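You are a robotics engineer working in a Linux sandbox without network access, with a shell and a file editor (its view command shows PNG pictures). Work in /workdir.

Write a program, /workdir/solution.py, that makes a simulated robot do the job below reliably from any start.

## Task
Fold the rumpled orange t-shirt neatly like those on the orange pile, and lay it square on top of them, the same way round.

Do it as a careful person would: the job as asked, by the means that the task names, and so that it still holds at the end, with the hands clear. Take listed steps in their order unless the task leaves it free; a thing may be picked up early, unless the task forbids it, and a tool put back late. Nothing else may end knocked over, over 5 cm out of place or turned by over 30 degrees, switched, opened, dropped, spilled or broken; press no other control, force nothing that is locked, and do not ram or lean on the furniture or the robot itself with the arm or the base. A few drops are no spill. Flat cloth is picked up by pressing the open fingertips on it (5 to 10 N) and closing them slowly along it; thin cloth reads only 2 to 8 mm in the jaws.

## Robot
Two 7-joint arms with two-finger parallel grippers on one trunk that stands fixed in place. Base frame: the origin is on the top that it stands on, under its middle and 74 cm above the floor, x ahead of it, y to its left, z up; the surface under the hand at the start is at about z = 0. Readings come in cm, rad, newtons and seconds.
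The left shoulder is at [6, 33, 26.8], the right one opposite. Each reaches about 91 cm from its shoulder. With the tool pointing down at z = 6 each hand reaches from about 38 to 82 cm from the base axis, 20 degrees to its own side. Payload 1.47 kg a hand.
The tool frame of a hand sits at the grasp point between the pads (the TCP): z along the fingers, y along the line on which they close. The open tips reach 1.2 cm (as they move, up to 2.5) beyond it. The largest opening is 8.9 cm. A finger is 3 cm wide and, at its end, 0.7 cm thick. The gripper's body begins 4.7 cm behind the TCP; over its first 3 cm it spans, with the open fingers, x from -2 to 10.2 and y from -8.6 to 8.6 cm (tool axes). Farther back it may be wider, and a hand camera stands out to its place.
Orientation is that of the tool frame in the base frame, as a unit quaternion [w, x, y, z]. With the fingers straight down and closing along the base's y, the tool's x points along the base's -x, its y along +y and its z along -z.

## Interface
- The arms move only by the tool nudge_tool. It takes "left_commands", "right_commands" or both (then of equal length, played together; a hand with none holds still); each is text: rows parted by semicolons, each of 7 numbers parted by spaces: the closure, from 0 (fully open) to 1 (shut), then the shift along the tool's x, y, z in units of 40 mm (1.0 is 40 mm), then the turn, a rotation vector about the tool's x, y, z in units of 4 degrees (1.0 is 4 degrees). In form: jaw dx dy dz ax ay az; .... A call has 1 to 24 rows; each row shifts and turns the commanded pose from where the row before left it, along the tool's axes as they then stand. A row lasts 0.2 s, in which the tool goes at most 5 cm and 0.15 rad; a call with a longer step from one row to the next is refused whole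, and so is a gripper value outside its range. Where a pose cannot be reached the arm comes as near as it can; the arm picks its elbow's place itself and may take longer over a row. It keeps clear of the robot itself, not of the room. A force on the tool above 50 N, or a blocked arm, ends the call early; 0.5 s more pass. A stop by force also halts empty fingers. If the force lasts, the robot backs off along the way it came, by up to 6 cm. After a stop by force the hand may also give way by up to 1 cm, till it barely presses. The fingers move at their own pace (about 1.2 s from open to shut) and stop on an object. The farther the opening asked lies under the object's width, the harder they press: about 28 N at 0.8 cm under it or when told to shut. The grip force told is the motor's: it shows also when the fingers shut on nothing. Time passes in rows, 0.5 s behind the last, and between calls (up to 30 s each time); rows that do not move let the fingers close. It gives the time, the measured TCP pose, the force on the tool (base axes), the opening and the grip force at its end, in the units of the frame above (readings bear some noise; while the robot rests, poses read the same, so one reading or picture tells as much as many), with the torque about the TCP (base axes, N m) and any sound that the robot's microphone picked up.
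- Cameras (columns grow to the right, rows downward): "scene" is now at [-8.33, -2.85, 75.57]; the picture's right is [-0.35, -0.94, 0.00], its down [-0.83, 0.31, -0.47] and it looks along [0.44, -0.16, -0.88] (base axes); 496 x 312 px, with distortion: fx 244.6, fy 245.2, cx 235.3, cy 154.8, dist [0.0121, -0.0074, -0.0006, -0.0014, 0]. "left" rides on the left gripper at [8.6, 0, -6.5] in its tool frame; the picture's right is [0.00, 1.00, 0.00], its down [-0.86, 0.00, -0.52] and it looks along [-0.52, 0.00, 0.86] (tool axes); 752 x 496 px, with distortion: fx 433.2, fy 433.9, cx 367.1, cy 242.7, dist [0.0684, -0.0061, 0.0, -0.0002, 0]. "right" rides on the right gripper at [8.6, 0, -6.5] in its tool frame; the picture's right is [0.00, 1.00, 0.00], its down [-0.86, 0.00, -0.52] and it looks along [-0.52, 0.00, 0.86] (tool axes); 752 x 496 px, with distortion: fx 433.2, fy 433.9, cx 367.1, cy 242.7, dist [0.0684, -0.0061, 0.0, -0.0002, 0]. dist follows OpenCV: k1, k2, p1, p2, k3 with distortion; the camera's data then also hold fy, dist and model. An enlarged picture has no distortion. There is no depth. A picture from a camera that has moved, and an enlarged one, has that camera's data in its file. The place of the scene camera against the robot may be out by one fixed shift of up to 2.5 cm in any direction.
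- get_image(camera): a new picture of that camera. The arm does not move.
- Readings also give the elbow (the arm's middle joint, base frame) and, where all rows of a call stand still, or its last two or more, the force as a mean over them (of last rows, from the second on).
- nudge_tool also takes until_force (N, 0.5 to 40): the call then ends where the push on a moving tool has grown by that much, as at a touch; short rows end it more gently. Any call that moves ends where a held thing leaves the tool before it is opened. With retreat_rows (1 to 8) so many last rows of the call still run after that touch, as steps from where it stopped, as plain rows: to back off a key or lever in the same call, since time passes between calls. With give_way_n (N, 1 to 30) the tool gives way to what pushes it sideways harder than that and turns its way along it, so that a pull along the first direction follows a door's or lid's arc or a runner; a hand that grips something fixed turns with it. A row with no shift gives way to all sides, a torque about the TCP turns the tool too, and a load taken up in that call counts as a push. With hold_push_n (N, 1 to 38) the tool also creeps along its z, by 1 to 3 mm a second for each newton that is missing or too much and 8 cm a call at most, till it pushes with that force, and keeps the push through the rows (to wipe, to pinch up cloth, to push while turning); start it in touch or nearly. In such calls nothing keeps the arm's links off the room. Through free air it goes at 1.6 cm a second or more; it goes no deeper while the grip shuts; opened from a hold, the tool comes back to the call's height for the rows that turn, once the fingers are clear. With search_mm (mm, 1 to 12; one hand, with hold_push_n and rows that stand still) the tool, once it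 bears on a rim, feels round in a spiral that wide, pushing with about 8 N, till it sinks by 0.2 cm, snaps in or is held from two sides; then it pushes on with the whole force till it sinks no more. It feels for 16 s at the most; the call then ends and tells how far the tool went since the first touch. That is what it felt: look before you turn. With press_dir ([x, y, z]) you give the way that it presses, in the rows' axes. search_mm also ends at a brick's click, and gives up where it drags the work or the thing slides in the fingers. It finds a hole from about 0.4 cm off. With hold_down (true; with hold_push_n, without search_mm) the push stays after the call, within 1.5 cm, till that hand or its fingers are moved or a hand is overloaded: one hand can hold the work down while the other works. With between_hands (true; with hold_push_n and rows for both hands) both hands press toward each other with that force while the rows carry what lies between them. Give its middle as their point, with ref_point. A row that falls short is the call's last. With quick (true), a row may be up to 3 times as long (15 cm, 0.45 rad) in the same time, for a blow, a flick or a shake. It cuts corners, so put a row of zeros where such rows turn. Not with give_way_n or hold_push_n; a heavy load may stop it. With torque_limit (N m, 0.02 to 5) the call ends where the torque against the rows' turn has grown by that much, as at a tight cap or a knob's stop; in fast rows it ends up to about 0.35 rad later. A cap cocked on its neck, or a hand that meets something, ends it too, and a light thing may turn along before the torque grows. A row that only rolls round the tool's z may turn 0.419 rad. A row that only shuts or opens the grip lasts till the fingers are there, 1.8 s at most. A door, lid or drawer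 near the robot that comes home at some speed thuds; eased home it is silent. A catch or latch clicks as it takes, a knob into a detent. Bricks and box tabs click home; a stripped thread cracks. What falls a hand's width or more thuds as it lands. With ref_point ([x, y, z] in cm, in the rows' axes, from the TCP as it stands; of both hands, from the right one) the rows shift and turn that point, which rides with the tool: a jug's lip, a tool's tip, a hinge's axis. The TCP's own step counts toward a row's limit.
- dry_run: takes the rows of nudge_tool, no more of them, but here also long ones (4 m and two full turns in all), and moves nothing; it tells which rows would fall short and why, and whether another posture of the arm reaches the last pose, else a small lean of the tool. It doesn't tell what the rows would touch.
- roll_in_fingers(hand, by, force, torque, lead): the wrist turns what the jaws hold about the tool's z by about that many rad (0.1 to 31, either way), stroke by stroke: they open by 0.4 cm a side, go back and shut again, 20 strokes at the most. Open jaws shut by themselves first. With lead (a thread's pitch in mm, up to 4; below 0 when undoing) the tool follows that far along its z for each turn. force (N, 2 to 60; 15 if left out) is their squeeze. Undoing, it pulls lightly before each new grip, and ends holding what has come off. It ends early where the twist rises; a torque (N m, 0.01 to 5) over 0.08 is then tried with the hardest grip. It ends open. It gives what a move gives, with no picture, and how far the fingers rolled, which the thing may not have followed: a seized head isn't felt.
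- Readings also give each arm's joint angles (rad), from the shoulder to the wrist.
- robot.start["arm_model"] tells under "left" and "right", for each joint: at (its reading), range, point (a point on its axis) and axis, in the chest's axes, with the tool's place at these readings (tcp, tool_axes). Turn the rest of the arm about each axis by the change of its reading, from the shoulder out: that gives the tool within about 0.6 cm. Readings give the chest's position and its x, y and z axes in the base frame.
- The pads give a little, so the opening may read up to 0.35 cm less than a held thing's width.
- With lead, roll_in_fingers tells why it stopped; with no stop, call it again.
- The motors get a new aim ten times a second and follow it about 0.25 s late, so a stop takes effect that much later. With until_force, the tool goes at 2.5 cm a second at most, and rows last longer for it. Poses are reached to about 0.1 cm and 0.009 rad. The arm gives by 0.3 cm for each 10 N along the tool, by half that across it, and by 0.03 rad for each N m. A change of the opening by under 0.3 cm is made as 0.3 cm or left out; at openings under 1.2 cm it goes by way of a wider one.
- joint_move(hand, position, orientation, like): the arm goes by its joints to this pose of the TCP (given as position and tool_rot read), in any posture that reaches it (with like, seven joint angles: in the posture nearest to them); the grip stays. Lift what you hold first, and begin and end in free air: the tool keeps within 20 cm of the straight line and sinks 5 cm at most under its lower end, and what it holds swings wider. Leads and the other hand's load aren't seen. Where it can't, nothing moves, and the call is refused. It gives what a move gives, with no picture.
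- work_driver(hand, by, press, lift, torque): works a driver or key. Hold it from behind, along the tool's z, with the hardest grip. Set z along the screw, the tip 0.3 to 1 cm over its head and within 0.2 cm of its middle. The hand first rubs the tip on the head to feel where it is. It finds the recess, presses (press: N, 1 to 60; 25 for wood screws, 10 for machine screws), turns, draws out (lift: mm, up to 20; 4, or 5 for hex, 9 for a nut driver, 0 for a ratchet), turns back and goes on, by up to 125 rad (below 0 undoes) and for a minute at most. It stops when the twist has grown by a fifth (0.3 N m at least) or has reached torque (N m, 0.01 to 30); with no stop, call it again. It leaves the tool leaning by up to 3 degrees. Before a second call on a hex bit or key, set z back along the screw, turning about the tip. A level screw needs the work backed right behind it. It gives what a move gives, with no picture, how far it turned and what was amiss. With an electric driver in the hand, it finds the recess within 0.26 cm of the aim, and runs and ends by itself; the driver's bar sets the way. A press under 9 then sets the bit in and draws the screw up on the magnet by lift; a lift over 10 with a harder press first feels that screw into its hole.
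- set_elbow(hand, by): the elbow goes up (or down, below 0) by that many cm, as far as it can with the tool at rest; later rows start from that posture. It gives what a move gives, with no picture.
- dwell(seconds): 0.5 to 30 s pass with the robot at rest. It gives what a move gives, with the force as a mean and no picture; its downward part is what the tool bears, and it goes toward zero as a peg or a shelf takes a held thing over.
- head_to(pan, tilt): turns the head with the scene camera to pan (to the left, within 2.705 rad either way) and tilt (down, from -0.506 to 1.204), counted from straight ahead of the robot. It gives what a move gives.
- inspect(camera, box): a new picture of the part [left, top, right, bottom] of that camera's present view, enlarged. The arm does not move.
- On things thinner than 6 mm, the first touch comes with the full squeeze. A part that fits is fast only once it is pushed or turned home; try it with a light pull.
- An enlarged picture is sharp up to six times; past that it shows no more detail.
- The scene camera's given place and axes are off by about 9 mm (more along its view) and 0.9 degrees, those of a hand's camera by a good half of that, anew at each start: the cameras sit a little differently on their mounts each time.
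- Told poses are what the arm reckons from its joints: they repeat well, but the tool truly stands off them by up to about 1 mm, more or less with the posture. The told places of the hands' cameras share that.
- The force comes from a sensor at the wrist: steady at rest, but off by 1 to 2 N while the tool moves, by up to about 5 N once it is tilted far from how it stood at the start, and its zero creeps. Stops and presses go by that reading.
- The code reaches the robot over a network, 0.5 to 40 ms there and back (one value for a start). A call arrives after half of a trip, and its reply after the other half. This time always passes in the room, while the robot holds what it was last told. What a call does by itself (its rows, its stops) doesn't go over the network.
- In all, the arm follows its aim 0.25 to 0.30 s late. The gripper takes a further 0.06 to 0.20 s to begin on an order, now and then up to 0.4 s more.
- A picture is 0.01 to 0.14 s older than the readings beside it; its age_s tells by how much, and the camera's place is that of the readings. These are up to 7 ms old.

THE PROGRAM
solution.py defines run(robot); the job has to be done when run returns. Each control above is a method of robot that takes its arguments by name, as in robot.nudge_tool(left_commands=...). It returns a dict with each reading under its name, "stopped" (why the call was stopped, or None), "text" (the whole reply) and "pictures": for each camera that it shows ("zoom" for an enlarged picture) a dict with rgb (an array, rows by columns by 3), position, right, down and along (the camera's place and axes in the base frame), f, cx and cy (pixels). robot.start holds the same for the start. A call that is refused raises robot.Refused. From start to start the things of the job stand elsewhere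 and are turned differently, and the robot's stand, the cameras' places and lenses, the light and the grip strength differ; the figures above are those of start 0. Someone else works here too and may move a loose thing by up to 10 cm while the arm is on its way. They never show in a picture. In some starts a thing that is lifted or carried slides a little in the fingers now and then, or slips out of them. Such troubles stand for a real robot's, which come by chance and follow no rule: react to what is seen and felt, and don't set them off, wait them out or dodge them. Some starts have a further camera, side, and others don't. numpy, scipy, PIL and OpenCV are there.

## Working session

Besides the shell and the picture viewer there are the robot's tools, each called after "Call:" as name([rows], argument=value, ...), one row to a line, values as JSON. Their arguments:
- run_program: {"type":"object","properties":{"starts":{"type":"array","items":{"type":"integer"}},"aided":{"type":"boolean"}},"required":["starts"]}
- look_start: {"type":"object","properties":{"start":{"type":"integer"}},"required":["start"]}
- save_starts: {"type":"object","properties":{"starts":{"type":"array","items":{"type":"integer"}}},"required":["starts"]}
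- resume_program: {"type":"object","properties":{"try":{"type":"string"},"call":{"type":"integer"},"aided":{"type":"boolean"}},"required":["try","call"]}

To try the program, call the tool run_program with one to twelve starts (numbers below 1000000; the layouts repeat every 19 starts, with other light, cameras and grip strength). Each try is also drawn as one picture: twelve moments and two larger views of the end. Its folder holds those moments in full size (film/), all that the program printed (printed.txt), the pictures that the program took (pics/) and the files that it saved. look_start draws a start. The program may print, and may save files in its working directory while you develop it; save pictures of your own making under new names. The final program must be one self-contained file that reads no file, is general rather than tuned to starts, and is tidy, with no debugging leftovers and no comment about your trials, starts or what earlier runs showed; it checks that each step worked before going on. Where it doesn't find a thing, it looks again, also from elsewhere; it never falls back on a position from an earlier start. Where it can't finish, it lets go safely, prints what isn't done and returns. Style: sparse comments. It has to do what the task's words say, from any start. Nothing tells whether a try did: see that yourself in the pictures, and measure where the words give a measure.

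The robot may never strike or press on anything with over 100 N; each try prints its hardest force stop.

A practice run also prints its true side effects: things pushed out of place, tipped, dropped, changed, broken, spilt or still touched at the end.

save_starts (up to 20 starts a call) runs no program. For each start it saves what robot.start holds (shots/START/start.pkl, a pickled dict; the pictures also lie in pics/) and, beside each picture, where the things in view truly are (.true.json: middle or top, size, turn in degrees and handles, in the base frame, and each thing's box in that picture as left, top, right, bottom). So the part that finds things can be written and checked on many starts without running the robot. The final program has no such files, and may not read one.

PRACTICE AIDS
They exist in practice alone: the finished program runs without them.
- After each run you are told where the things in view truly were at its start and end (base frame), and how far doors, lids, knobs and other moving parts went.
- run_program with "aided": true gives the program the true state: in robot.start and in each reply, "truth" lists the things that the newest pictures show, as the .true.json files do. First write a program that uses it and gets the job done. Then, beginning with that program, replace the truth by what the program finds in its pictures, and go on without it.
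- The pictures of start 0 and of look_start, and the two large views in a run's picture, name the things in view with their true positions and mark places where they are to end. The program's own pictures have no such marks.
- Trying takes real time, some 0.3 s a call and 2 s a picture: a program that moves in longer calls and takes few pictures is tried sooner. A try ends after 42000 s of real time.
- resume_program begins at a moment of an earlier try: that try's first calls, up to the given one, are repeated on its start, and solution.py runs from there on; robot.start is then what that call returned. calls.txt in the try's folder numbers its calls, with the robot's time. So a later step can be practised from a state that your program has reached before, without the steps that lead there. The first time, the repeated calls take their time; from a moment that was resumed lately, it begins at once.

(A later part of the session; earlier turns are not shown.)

```bash
cd /workdir && ls && wc -l src/*.py solution.py && cat mk.sh && cat src/c_skills.py
```

```text
__pycache__
cal.py
cr.py
gr.py
kin.py
lg.py
lib.py
lq.py
mk.sh
mock0.py
mont.py
ov.py
pics
pk.py
rec.py
rq.py
runs
sh.py
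shots
sim
sm.sh
solution.py
src
start0
tmp
zf.py
   230 src/a_motion.py
   276 src/b_vision.py
    92 src/base0.py
   128 src/base1.py
   153 src/base2.py
   558 src/c_skills.py
    74 src/dev.py
    20 src/e1.py
    36 src/e2.py
    11 src/e3.py
    19 src/e4.py
   144 src/e5.py
   212 src/e6.py
    47 src/reh.py
    23 src/t1.py
    44 src/t2.py
    25 src/t3.py
  1138 solution.py
  3230 total
#!/bin/bash
# mk.sh [dev]
cd /workdir; cat src/a_motion.py src/b_vision.py src/c_skills.py > solution.py
[ "$1" = dev ] && cat src/dev.py >> solution.py
python3 -m py_compile solution.py && wc -l solution.py


TIME_LIMIT = 1100
BITE = 2.2
DEPTH = 31.5
# The hem is folded this much narrower than the shoulders, since its flaps open a little while the shirt is carried.
TAPER = 2.0
SLEEVE_SPOT, HEM_SPOT = np.array([24.6, 31.7]), np.array([16.1, 1.7])
# With a side of the shirt in the hands: how far each is from the shirt's middle line, and how near to the robot it may come.
SIDE_REACH, NEAREST = {"left": 24.0, "right": 14.2}, {"left": 11.5, "right": 19.0}
PARK = {"left": pose([38, 34], 42, 170, (12, 0)), "right": pose([38, -38], 36, 180, (8, 0))}
OVERHEAD = pose([41, -15], 53, 180, (23, 0))


def camera_over(xy, height, yaw):
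    """The pose from which the hand's camera looks straight down on a place."""
    return pose(xy + 4.2 * way(yaw), height - 11.7, yaw, -24 * way(yaw))


def beside(place, turn, height=50):
    """A pose of the left hand, turned sideways, whose camera has the pile in full view."""
    above = np.maximum(place, [32, 22])
    return camera_over(above, height, bearing("left", above) + turn)


def height_for(extra):
    """How high a held edge must be raised to draw the cloth this much farther along the table."""
    return max((extra + np.sqrt(extra ** 2 + 36 * extra)) / 2, 1.2) if extra > 0 else 1.2


def spot(frame, uv, side):
    """A place on the shirt's side edge and the way out from it."""
    return frame(uv * [side, 1]), side * frame.side


def within_reach(left, right):
    """Whether the arms can be at these two places without crossing."""
    arms = [np.linspace(BASE[h], place, 30) for h, place in zip(HANDS, (left, right))]
    return (np.linalg.norm(arms[0][:, None] - arms[1], axis=2).min() > 17 and min(left[0], right[0]) > 11
            and all(15 < dist(arm[0], arm[-1]) < 78 for arm in arms))


def arc(start, end, high):
    """Poses that turn a held edge over like a page."""
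    path = []
    for angle in np.linspace(0, np.pi, 9)[1:]:
        p = start + (end - start) * (1 - np.cos(angle)) / 2
        path.append(change(p, z=p[2] + max(high - start[2] / 2, 0) * np.sin(angle)))
    return path


class Job:
    def __init__(self, robot):
        self.arms = Arms(robot)
        self.mount = {h: np.zeros(6) for h in HANDS}
        self.edge = self.pile = self.size = self.top = self.emblem = None
        self.tries = self.turns = 0
        self.toward, self.relaid = 90, False

    # Looking

    def travel(self, goals):
        """Moves free hands, rising first where they are low."""
        arms = self.arms
        arms.go({h: [change(arms[h], z=max(arms[h][2], 16)), g, g] for h, g in goals.items()}, 11)

    def park(self, **goals):
        self.travel(goals)
        for h, goal in goals.items():
            self.arms.settle(h, goal)

    def view(self, hand, z=0.5, behind_pile=True):
        arms = self.arms
        pic = remounted(arms.picture(hand), self.mount[hand])
        screens = arms.fingers(hand)
        if arms.holds(OTHER[hand]) and not arms.holds(hand):
            screens += arms.fingers(OTHER[hand]) + [arms.body(OTHER[hand])]
        if behind_pile:
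            screens.append(block(self.pile, self.size / 2 + 1.3, self.top + 0.3))
        return View(pic, z, screens)

    def shirt(self, view):
        table = (np.abs(GRID[..., 1]) < 55) & (GRID[..., 0] > 0) & (GRID[..., 0] < self.edge + 1)
        blobs = [b & table for b in view.blobs() if area(b & table) > 60]
        return Shape(max(blobs, key=area), view.seen & (GRID[..., 0] < self.edge - 0.3)) if blobs else None

    def look(self, z=0.5):
        """A view from above and the shirt in it. The right hand may keep its hold."""
        if self.arms.state["t"] > TIME_LIMIT:
            raise GiveUp("the time is up")
        places = [("left", [42, -10])] * self.arms.holds("right") + [("right", [41, -15]), ("right", [32, -34]), ("left", [38, 16])]
        for hand, xy in places:
            self.put_down(hand)
            self.park(**{h: change(OVERHEAD, xy=xy) if h == hand else PARK[h] for h in HANDS if not self.arms.holds(h)})
            view = self.view(hand, z)
            shape = self.shirt(view)
            if shape:
                return view, shape
        raise Lost("the shirt is not on the table")

    def survey(self):
        """Lines the hands' cameras up, and finds the table's far edge and the pile."""
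        arms, shots = self.arms, []

        def shoot(**goals):
            self.travel(goals)
            arms.go({h: arms[h] for h in goals})
            shots.extend((h, arms.picture(h)) for h in goals)

        def level_view(index, z):
            hand, pic = shots[index]
            return View(remounted(pic, self.mount[hand]), z)

        for shift in (0, -14, 14):
            self.park(left=pose([42, 25 + shift], 48, 180, (24, 0)), right=pose([44, -20 + shift], 50, 180, (30, 0)))
            view = self.view("left", 5, False)
            blob = view.folded_shirt()
            if blob is not None:
                mark = GRID[view.print_on(blob)].mean(0)
                break
        else:
            raise Setback("the pile is not in view")
        shoot(**arms.at)
        shoot(left=beside(mark, 255), right=pose([38, -24], 46, 265, (5, 0)))
        shoot(left=beside(mark, 95), right=pose([38, -36], 46, 95, (5, 0)))
        shoot(left=pose([40, 10], 46, 95, (5, 0)))
        shoot(left=camera_over(mark + [16, 3], 50, 175), right=OVERHEAD)
        self.mount = mounting_errors(shots)
        self.top = level_of([level_view(i, 0).pic for i in (2, 7)], mark)
        if not self.top:
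            raise Setback("the pictures of the pile disagree")
        edges = [e for e in (level_view(i, 0).table_edge() for i in (0, 1, 7, 8)) if e]
        if not edges:
            raise Setback("the table's edge is not in view")
        self.edge = float(np.median(edges))
        for view in (level_view(i, self.top - 0.6) for i in (4, 2)):
            blob = view.folded_shirt()
            if blob is not None:
                frame, self.size, _ = rectangle(blob)
                self.pile = collar_first(view, blob, frame, self.size)
                self.emblem = self.pile.local(GRID[view.print_on(blob)])
                return
        raise Setback("the pile is not in view")

    def top_shirt(self, z):
        """The frame and the patch of the shirt on top of the pile, found by its print."""
        for turn in (95, 255):
            self.park(left=beside(self.pile.origin, turn, 56), right=change(OVERHEAD, xy=[41, -19]))
            view = self.view("left", z, False)
            for blob in view.blobs():
                frame, match = locate(view.print_on(blob), self.emblem, self.pile.angle)
                self.note("print", self.pile.local(frame.origin), wrap(frame.angle - self.pile.angle), match)
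                if match > 0.55:
                    return frame, blob
        return None, None

    def room(self):
        """The y at which the pile begins."""
        return block(self.pile, self.size / 2 + 0.7, 0)[:, 1].min()

    # Gripping

    def grip(self, hand, edge, outward, wish, lean=(0, 0), bite=BITE, gap=4.4, slope=0):
        """Open and shut pose for pinching an edge, at a yaw near `wish`; the jaws turn to stay level where the hand has to lean."""
        lean = lean - outward * slope
        needed = in_reach(hand, pose(edge - outward * bite / 2, 0, 0, lean))[4:6]

        def closing(yaw):
            return way(yaw + 90) * np.copysign(1, way(yaw + 90) @ outward)

        def cost(yaw):
            tilt = closing(yaw) @ needed
            return abs(wrap(heading(closing(yaw)) - heading(outward))) + 0.3 * max(abs(yaw - wish) - 45, 0) + 6 * max(-slope - 4 - tilt, tilt - 3, 0)

        yaw = min(bearing(hand, edge) + np.arange(42, 346, 2), key=cost)
        half = gap / 2 * (closing(yaw) @ outward)
        middle = edge + outward * (half - bite)
        middle[0] = min(middle[0], self.edge - 1.2 - gap / 2 * abs(closing(yaw)[0]))
        wide = pose(middle, 0, yaw, lean, gap)
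        return in_reach(hand, wide), in_reach(hand, change(wide, xy=middle - closing(yaw) * half, gap=0))

    def pinch(self, grips, thick=0.0, clear=6.0, via=None):
        """Presses the open fingertips on the cloth and closes them along it. They come from above, or `via` other poses."""
        arms = self.arms
        wide = {h: g[0] for h, g in grips.items()}
        via = via or {h: [change(arms[h], z=max(arms[h][2], clear + 4)), change(p, z=clear + 6), change(p, z=clear)] for h, p in wide.items()}
        stopped = arms.go({h: via[h] + [resting(p, thick + 2.5)] * 2 for h, p in wide.items()}, 9)
        if stopped or any(dist(arms[h], p) > 1.5 for h, p in wide.items()):
            raise Missed(stopped or "a hand fell short of the cloth")
        rest = {h: arms.force(h)[2] for h in grips}
        height = {h: thick + 0.05 for h in grips}
        arms.go({h: [resting(p, height[h] + up) for up in (1.0, 0.3, 0, 0)] for h, p in wide.items()})
        for _ in range(6):
            push = {h: arms.force(h)[2] - rest[h] for h in grips}
            light = [h for h in grips if push[h] < 2.5 and height[h] > -0.05]
            for h in grips:
                height[h] = max(height[h] + np.clip((push[h] - 7) / 25, -0.28, 0.6), -0.1)
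            if not light:
                break
            arms.go({h: [resting(p, height[h])] * 2 for h, p in wide.items()})
        arms.go({h: [resting(a + (b - a) * part, height[h]) for part in (0, 0.35, 0.7, 1, 1)] for h, (a, b) in grips.items()})
        if not all(arms.holds(h) for h in grips):
            self.release({h: np.zeros(2) for h in grips})
            raise Missed("a pinch took no cloth")

    def carry(self, goals, step=6.5):
        """Moves hands that hold the shirt."""
        holding = [h for h in HANDS if self.arms.holds(h)]
        stopped = self.arms.go(goals, step)
        if not all(self.arms.holds(h) for h in holding):
            raise Setback("the shirt slipped from a hand")
        if stopped:
            raise Blocked(stopped)

    def sweep(self, *stations, step=6.5):
        self.carry({h: [station[h] for station in stations] for h in HANDS}, step)

    def release(self, away, lower=False):
        """Opens each hand and draws it off the cloth in the given direction."""
        paths = {}
        for h, direction in away.items():
            here = change(self.arms[h], z=min(self.arms[h][2], 1.5)) if lower else self.arms[h]
            p = change(here, gap=3.6)
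            paths[h] = [here] * lower + [p] + [change(p, xy=p[:2] + out * direction, z=p[2] + up) for out, up in ((1.5, 0.6), (2.5, 3), (2.5, 8))]
        self.arms.go(paths)

    def put_down(self, *hands):
        """Sets down what these hands hold."""
        away = {h: 0.4 * way(90 * SIGN[h]) for h in hands if self.arms.holds(h)}
        if away:
            self.release(away, lower=True)

    # Spreading

    def take_tip(self, tips):
        """Takes the shirt with the right hand, by something that sticks out."""
        tips = [t for t in tips if 15 < dist(t[0], BASE["right"]) < 74 and t[0][0] > 9]
        if not tips:
            raise GiveUp("no part of the shirt can be reached")
        end, outward = tips[self.tries % len(tips)]
        self.travel({"right": pose([38, -26], 28, 180), "left": PARK["left"]})
        lean = (min(3 * (end[0] - 18), 0), 0)
        self.pinch({"right": self.grip("right", end, outward, bearing("right", end) + 160, lean, 3.0, 5.4)}, thick=0.7, clear=10)

    def hoist(self, hand):
        """Lets the shirt hang from one hand, clear of the pile. Returns the place under it."""
        arms, other, room = self.arms, OTHER[hand], self.room()
        place = np.array([min(self.edge - 9, 50), min(room - 9, 6)])
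        yaw = bearing(hand, place) + np.clip(arms[hand][3] - bearing(hand, arms[hand]), 130, 230)
        high = pose(place, 54, yaw, (10, 0), 0)
        lifted = change(arms[hand], z=max(arms[hand][2], 50 if arms[hand][1] > room - 2 else 25))
        self.carry({hand: [lifted, high, high, high], other: [change(arms[other], z=max(arms[other][2], 20), gap=SPAN), PARK[other]]}, 7.5)
        arms.settle(other, PARK[other])
        return place

    def bring_back(self):
        """Lays what the left hand holds on the free part of the table."""
        self.hoist("left")
        self.carry({"left": pose([26, -22], 4, 150, (0, 0), 0)})
        self.put_down("left")
        self.turns = 0

    def take_off_pile(self):
        self.travel({"right": PARK["right"]})
        grip = self.grip("left", self.pile([0, -2]), self.pile.side, bearing("left", self.pile.origin) + 180, bite=2.7, gap=5.4)
        self.pinch({"left": grip}, thick=self.top + 2, clear=self.top + 9)
        self.bring_back()

    def lay_by_lowest(self):
        """Hangs the shirt from the right hand, takes what hung lowest with the left, and lays it out between them."""
        start, end = self.hoist("right"), np.array([25, min(self.room() - 52, -39)])
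        back = unit(start - end)
        low, watch = pose(end, 17, heading(back) + 90, (0, 0), 0), pose(start + [1, 0] - 7 * back, 38, 180, (18, 0))
        self.carry({"right": [(self.arms["right"] + low) / 2, low, low], "left": [PARK["left"], (PARK["left"] + watch) / 2, watch]}, 6)
        shape = self.shirt(self.view("left"))
        tip, outward = shape.tip(back) if shape else (end, back)
        if dist(tip, end) < 20:
            self.release({"right": np.zeros(2)})
            raise Missed("the shirt did not unfold")
        self.pinch({"left": self.grip("left", tip, outward, heading(back) + 90)}, thick=0.1)
        self.lay_out(min(dist(tip, end) + 8, 47))
        self.relaid = False

    def lay_out(self, length):
        """Hangs the shirt between the hands and draws it over the far edge onto the table; the left hand then lets go."""
        arms, edge, room = self.arms, self.edge, self.room()

        def line(x, z, lean, y=min(room - 26.5, -12.5)):
            return {h: pose([x, y + SIGN[h] * length / 2], z, 165 + 5 * SIGN[h], (lean, 0), 0) for h in HANDS}

        self.sweep({h: change(arms[h], z=max(arms[h][2], 14)) for h in HANDS}, line(edge - 12, 44, 15), line(edge + 1, 46, 20), line(edge + 1, 46, 20))
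        end = line(23, height_for(23 + DEPTH - min(edge - 3.5, 46)), 0, min(room - 17.5, -11))
        self.sweep(line(edge + 3, 5, 22), line(edge - 8, 4, 15), line(edge - 15, 12, 10), end, end,
                   {"left": line(23, 10, 0)["left"], "right": change(end["right"], yaw=120)})
        self.put_down("left")
        arms.raise_elbow("right")

    def shake_out(self, hem):
        """Hangs the shirt by both hem corners, so that its folds fall open, and leaves it in the right hand."""
        self.put_down("right")
        self.pinch({h: self.grip(h, *spot(hem, HEM_SPOT, SIGN[h]), 180) for h in HANDS})
        hang = {h: pose([38, min(self.room() - 22, -12) + SIGN[h] * 14.5], 48, self.arms[h][3], (10, 0), 0) for h in HANDS}
        self.sweep(hang, hang, hang)
        self.release({"left": way(90)})

    def lay_by_side(self, spots, middle):
        """Turns the shirt over by a sleeve and the hem corner below it, till its middle line is at the x given for each hand."""
        arms, edge = self.arms, self.edge
        wish = heading(spots["left"][0] - (spots["right"][0] if "right" in spots else arms["right"][:2]))
        self.pinch({h: self.grip(h, *s, wish) for h, s in spots.items()})
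        ahead, width = SIDE_REACH["left"] - SIDE_REACH["right"], SLEEVE_SPOT[1] - HEM_SPOT[1]
        y = np.clip(self.room() - 1.5 - NECK[1], -40, -28) + HEM_SPOT[1]

        def hands(left, right):
            return {h: pose([x, y + width * (h == "left")], z, 90, (lean, 0), 0) for h, (x, z, lean) in zip(HANDS, (left, right))}

        hang = hands((edge + 1, 43 + ahead, 20), (edge + 1, 43, 20))
        self.sweep({h: change(arms[h], z=max(arms[h][2], 14)) for h in HANDS}, hands((edge - 14, 40 + ahead, 15), (edge - 10, 40, 15)), hang, hang)
        x = max(edge - 27, 23)
        xs = {h: max(middle[h] - SIDE_REACH[h], NEAREST[h]) for h in HANDS}
        self.sweep(hands((edge + 3, 5 + ahead, 20), (edge + 3, 5, 20)), hands((edge - 3 - ahead, 5, 15), (edge - 5, 3, 15)), hands((x, 12, 20), (x + 4.2, 4, 5)),
                   hands(*[(xs[h], height_for(xs[h] - middle[h] + SIDE_REACH[h]), -18 * (h == "left")) for h in HANDS]))

    def turn_over(self, spots):
        self.lay_by_side(spots, dict.fromkeys(HANDS, min(self.edge - SLEEVE[0] - 4, 35)))
        self.put_down(*HANDS)

    def change_hold(self, shape):
        """With a corner in the right hand, lays the shirt out again by a better hold, or lets go to look for one."""
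        held = self.arms["right"][:2]
        hem, hem_miss = shape.find(HEM_PART, HEM, 38, 180)
        top, top_miss = shape.find(SLEEVE_PART, SLEEVE, -15, 38)
        opposite = [(tip, outward) for tip, outward in shape.tips(45, 0.35)
                    if all(tip - held > [8, 15]) and 15 < heading(outward) < 100 and within_reach(tip, held)]
        self.note("held", hem_miss, top_miss, opposite and opposite[0][0], self.toward, self.relaid)
        if hem_miss < 0.35:
            self.shake_out(hem)
            self.lay_by_lowest()
        elif top_miss < 0.31 and within_reach(top(SLEEVE), held):
            self.turns, self.toward = 6, -45
            self.turn_over({"left": spot(top, SLEEVE_SPOT, 1)})
        elif opposite and not self.relaid:
            self.relaid = True
            self.pinch({"left": self.grip("left", *opposite[0], 140)}, thick=0.1)
            self.lay_out(44.5)
        else:
            self.turns, self.toward = 0, 0 if self.toward else 90
            self.put_down("right")

    def far_side(self, shape):
        """Where to take the sleeve and the hem corner on the far side, and whether both lie flat."""
        top, top_miss = shape.find(SLEEVE_PART, SLEEVE, 0, 90)
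        low, low_miss = shape.find(CORNER_PART, HEM, -60, 90)
        sleeve, corner = spot(top, SLEEVE_SPOT, 1), spot(low, HEM_SPOT, 1) if low_miss < 0.27 else shape.tip(way(-60))
        self.note("far side", top_miss, low_miss, dist(sleeve[0], corner[0]), self.turns)
        if top_miss < 0.45 and 27 < dist(sleeve[0], corner[0]) < 38:
            return {"left": sleeve, "right": corner}, low_miss < 0.22
        frame = Frame(corner[0], 90)
        return {"left": spot(frame, np.array([shape.extent(frame, v=30)[1], 30]), 1), "right": corner}, False

    def spread(self):
        """Lays the shirt out by ever better corners, till it lies open and face up. Returns where to take its far side."""
        arms = self.arms
        if arms.holds("left") and not arms.holds("right"):
            self.bring_back()
        if arms.holds("left"):
            self.release({"left": np.zeros(2)})
        if arms.holds("right"):
            self.lay_by_lowest()
        while True:
            view, shape = self.look()
            if arms.holds("right"):
                self.change_hold(shape)
            elif self.turns > 0 and area(shape.cloth) > 550:
                spots, flat = self.far_side(shape)
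                self.note("print", area(view.print_on(shape.cloth)))
                if flat and area(view.print_on(shape.cloth)) > 4:
                    return spots
                self.turns -= not flat
                if self.turns > 0:
                    self.turn_over(spots)
            else:
                self.take_tip(shape.tips(self.toward))
                self.lay_by_lowest()
            self.tries = 0

    # Folding

    def time_to_redo(self):
        return self.arms.state["t"] < TIME_LIMIT - 350

    def check_fold(self, errors, allowed):
        """Turns a fold down that is off by more than is allowed; twice as much once it is too late to begin again."""
        if np.abs(errors).max() > allowed * (1 if self.time_to_redo() else 2):
            raise Setback("the shirt is not folded square")

    def fold_near_side(self):
        arms, middle = self.arms, {"left": np.clip(self.edge - 27.5, 25, 35), "right": np.clip(self.edge - 27.5, 29, 35)}
        self.lay_by_side(self.spread(), middle)
        # The shoulders lag where the hand had to rise to draw them, and more where the far sleeve hangs over the edge.
        middle["left"] += min(0.4 * (32 - middle["left"]), 0.7) + np.clip(middle["left"] + SLEEVE[0] - self.edge, 0, 3)
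        paths = {}
        for h in HANDS:
            crease = self.size[0] / 2 + 0.3 - TAPER / 2 * (h == "right")
            flap = SIDE_REACH[h] - crease
            paths[h] = arc(arms[h], change(arms[h], xy=[middle[h] - crease + flap, arms[h][1]], z=1.3, lean=(-25, 0)), 0.7 * flap)
        self.carry(paths, 4.6)
        self.release({h: way(0) for h in HANDS})

    def draw_in(self, place, outward):
        """Pulls a sleeve that hangs over the far edge onto the table. Returns its tip."""
        self.pinch({"left": self.grip("left", place, outward, 90)})
        here = self.arms["left"]
        self.carry({"left": change(here, xy=here[:2] - (place[0] - self.edge - 1) * outward, z=1.8)}, 2.5)
        self.release({"left": np.zeros(2)})
        return self.look()[1].tip(way(20))[0]

    def fold_far_side(self):
        arms, half = self.arms, self.size[0] / 2
        view, shape = self.look()
        frame, miss = shape.find(SIDE_PART, HEM, -60, 90)
        near, collar = np.array([shape.extent(frame, v=v)[0] for v in (3, 33)]), shape.collar(frame)
        excess = [TAPER / 2, collar[:, 0].mean()] - near - half
        self.note("near fold", frame.origin, frame.angle, miss, excess, collar.ravel(), area(view.print_on(shape.cloth)))
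        if miss > 0.2 or collar[:, 1].min() < NECK[1] - 2 or area(view.print_on(shape.cloth)) > 4:
            raise Setback("the shirt does not lie flat on its face")
        self.check_fold(excess, 1.4)
        widths = 2 * half + np.array([-TAPER, np.clip(0.7 * excess[1], -1, 0.7)])
        crease = [frame([u + 0.2, v]) for u, v in zip(near + widths, (3, 33))]
        outward = -across(unit(crease[1] - crease[0]))
        fit, miss = shape.find(SLEEVE_PART, SLEEVE, 0, frame.angle)
        sleeve, out = spot(fit if miss < 0.35 else frame, SLEEVE_SPOT, 1)
        tip = self.draw_in(sleeve, out) if sleeve[0] > self.edge + 2 else sleeve
        self.pinch({"left": self.grip("left", tip, out, 90), "right": self.grip("right", *spot(frame, HEM_SPOT, 1), 90)})
        # The shirt is first drawn out to where both hands can reach its hem.
        shift = min(35.5, self.edge - 13.5) - crease[0][0] + widths[0] / 2
        shift *= shift > 1.5
        paths = {}
        for h in HANDS:
            taut = change(arms[h], xy=arms[h][:2] + (sleeve - tip) * (h == "left"), z=1.0)
            flap = (taut[:2] - crease[0]) @ outward + 0.12 * shift
            start = change(taut, xy=taut[:2] + shift * outward)
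            paths[h] = [taut, start, start] + arc(start, change(start, xy=start[:2] - 2 * flap * outward, z=1.7, lean=25 * outward), 0.7 * flap)
        self.carry(paths, 4.6)
        self.release({h: -outward for h in HANDS})

    def folded(self, z, length):
        """Checks the folded shirt against the pile's width and this length. Returns it, the frame at its right-hand end and its length."""
        shape = self.look(z)[1]
        frame, size, fill = rectangle(shape.cloth)
        if abs(frame.up[1]) < 0.7:
            frame, size = Frame(frame.origin, frame.angle + 90), size[::-1]
        frame = Frame(frame.origin, frame.angle + 180 * (frame.up[1] < 0))
        self.note("folded", frame.origin, frame.angle, size, fill, np.array([np.ptp(shape.extent(frame, v=v)) for v in np.linspace(3 - size[1] / 2, size[1] / 2 - 6, 3)]))
        self.check_fold([*(size - [self.size[0], length]), 8 * (1 - fill)], 1.6)
        return shape, Frame(frame([0, -size[1] / 2]), frame.angle), size[1]

    def end_corners(self, shape, frame):
        """For the near and the far hand, the (u, v) of the folded shirt's right-hand end next to a corner."""
        sides = shape.extent(frame, v=3).mean() + np.array([-7.2, 7.2])
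        return {h: np.array([u, shape.extent(frame, u=u)[0]]) for h, u in zip(HANDS, sides)}

    def fold_hem(self):
        arms = self.arms
        shape, frame, length = self.folded(0.9, NECK[1] + 1.8)
        corners, lean = self.end_corners(shape, frame), {"left": 4, "right": -20}
        grips = {h: self.grip(h, frame(uv), -frame.up, 180, lean[h] * frame.side) for h, uv in corners.items()}
        left, right = (grips[h][0] for h in HANDS)
        # The left hand has to pass low, under the right arm.
        via = {"left": [change(left, xy=left[:2] + off * frame.up, z=z, lean=left[4:6] * [1, 0] - off / 2.5 * frame.up) for off, z in ((26, 15), (15, 9), (7, 6))],
               "right": [change(right, z=z) for z in (9, 6, 6)]}
        try:
            self.pinch(grips, thick=0.25, via=via)
        except Missed:
            arms.go({h: via[h][::-1] for h in HANDS})
            raise
        crease = length - self.size[1] - 0.4
        aside = shape.extent(frame, v=2 * crease - 7).mean() - shape.extent(frame, v=3).mean()
        paths = {}
        for h, tilt in zip(HANDS, (8, -14)):
            u, v = frame.local(arms[h][:2])
            end = change(arms[h], xy=frame([u + aside, 2 * crease - v]), z=2.6, lean=tilt * frame.side - 15 * frame.up)
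            paths[h] = arc(arms[h], end, 0.7 * (crease - v))
        self.carry(paths, 4.6)
        self.release({h: 0.6 * frame.up for h in HANDS})

    def stack(self):
        """Takes the folded shirt by its fold, and lays it on the pile with the other face up."""
        self.pile = self.top_shirt(self.top - 0.6)[0] or self.pile
        shape, frame, length = self.folded(1.2, self.size[1] - 0.3)
        pile, bite, ends = self.pile, 2.8, self.end_corners(shape, frame)
        self.pinch({h: self.grip(h, frame(uv), -frame.up, 180, -1.6 * uv[0] * frame.side, bite, 5.5, 20) for h, uv in ends.items()}, thick=0.1)
        turn = wrap(pile.angle + 180 - frame.angle)

        def held(place, z, lean):
            """Both hands across a frame whose v runs toward the pile's far end."""
            return {h: pose(place([u, 0]), z, place.angle + 90, -1.6 * u * place.side - lean * place.up, 0) for h, (u, _) in ends.items()}

        def over(v, z, lean):
            return held(Frame(pile([0, -v]), frame.angle + turn), self.top + z, lean)

        half = self.size[1] / 2
        start = over(-half - 0.5, length + 1, 15)
        midway = Frame((frame([0, 14]) + pile([0, half])) / 2 + [5, 0], frame.angle + turn / 2)
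        self.sweep(held(Frame(frame([0, 9]), frame.angle), 14, -5), held(Frame(frame([0, 15]), frame.angle), length + 6, 0),
                   held(midway, self.top + length + 2, 5), start, start, start)
        end = (length - np.mean([v for _, v in ends.values()])) / 2 - bite + 1.4
        self.sweep(over(-half, length - 4, 15), over(-2, 11, 20), over(end - 3, 4, 28), over(end, 1.5, 30), step=4)
        self.release({h: -pile.up for h in HANDS})

    def check_pile(self):
        frame, blob = self.top_shirt(self.top + 2.2)
        if not frame:
            raise Lost("the shirt's front does not show on the pile")
        jutting = np.percentile(np.abs(self.pile.local(GRID[blob])), 99.8, axis=0) - self.size / 2
        self.note("on pile", jutting, rectangle(blob)[1:])
        errors = *jutting, *(rectangle(blob)[1] - self.size), dist(frame.origin, self.pile([0, 1])) - 0.4, wrap(frame.angle - self.pile.angle) / 4.5
        if np.abs(errors).max() > 2.2:
            raise (Lost if self.time_to_redo() else GiveUp)("its edges are off those of the pile")

    def free_arms(self):
        for h in HANDS:
            self.arms.settle(h, change(self.arms[h], z=max(self.arms[h][2], 20), lean=(0, 0)))

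    def let_go(self):
        """Opens both hands where they are and clears them away."""
        self.release({h: np.zeros(2) for h in HANDS}, lower=all(self.arms[h][2] < 19 for h in HANDS))
        self.park(**PARK)

    def note(self, *a): pass


def run(robot):
    job = Job(robot)
    steps = [job.survey, job.take_off_pile, job.fold_near_side, job.fold_far_side, job.fold_hem, job.stack, job.check_pile]
    step, setbacks = 0, []
    try:
        while step < len(steps):
            try:
                steps[step]()
                step, job.tries = max(step + 1, 2), 0
            except (Setback, robot.Refused) as setback:
                job.note("SETBACK", setback)
                setbacks.append(type(setback))
                job.tries = job.tries + 1 if isinstance(setback, Missed) else 0
                job.turns -= 1 if job.tries else 2
                if len(setbacks) > (25 if step else 2) or max(setbacks.count(Lost), setbacks.count(Blocked)) > 3:
                    raise GiveUp(setback)
                if isinstance(setback, Blocked):
                    job.free_arms()
                if isinstance(setback, Lost):
                    step = 1
                elif step == 1 or step > 2 and not 0 < job.tries < 3:
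                    step = 2
    except GiveUp as reason:
        print("The shirt is not %s: %s." % ("laid square on the pile" if step > 4 else "folded and not on the pile", reason))
        job.let_go()
    job.park(**PARK)
```

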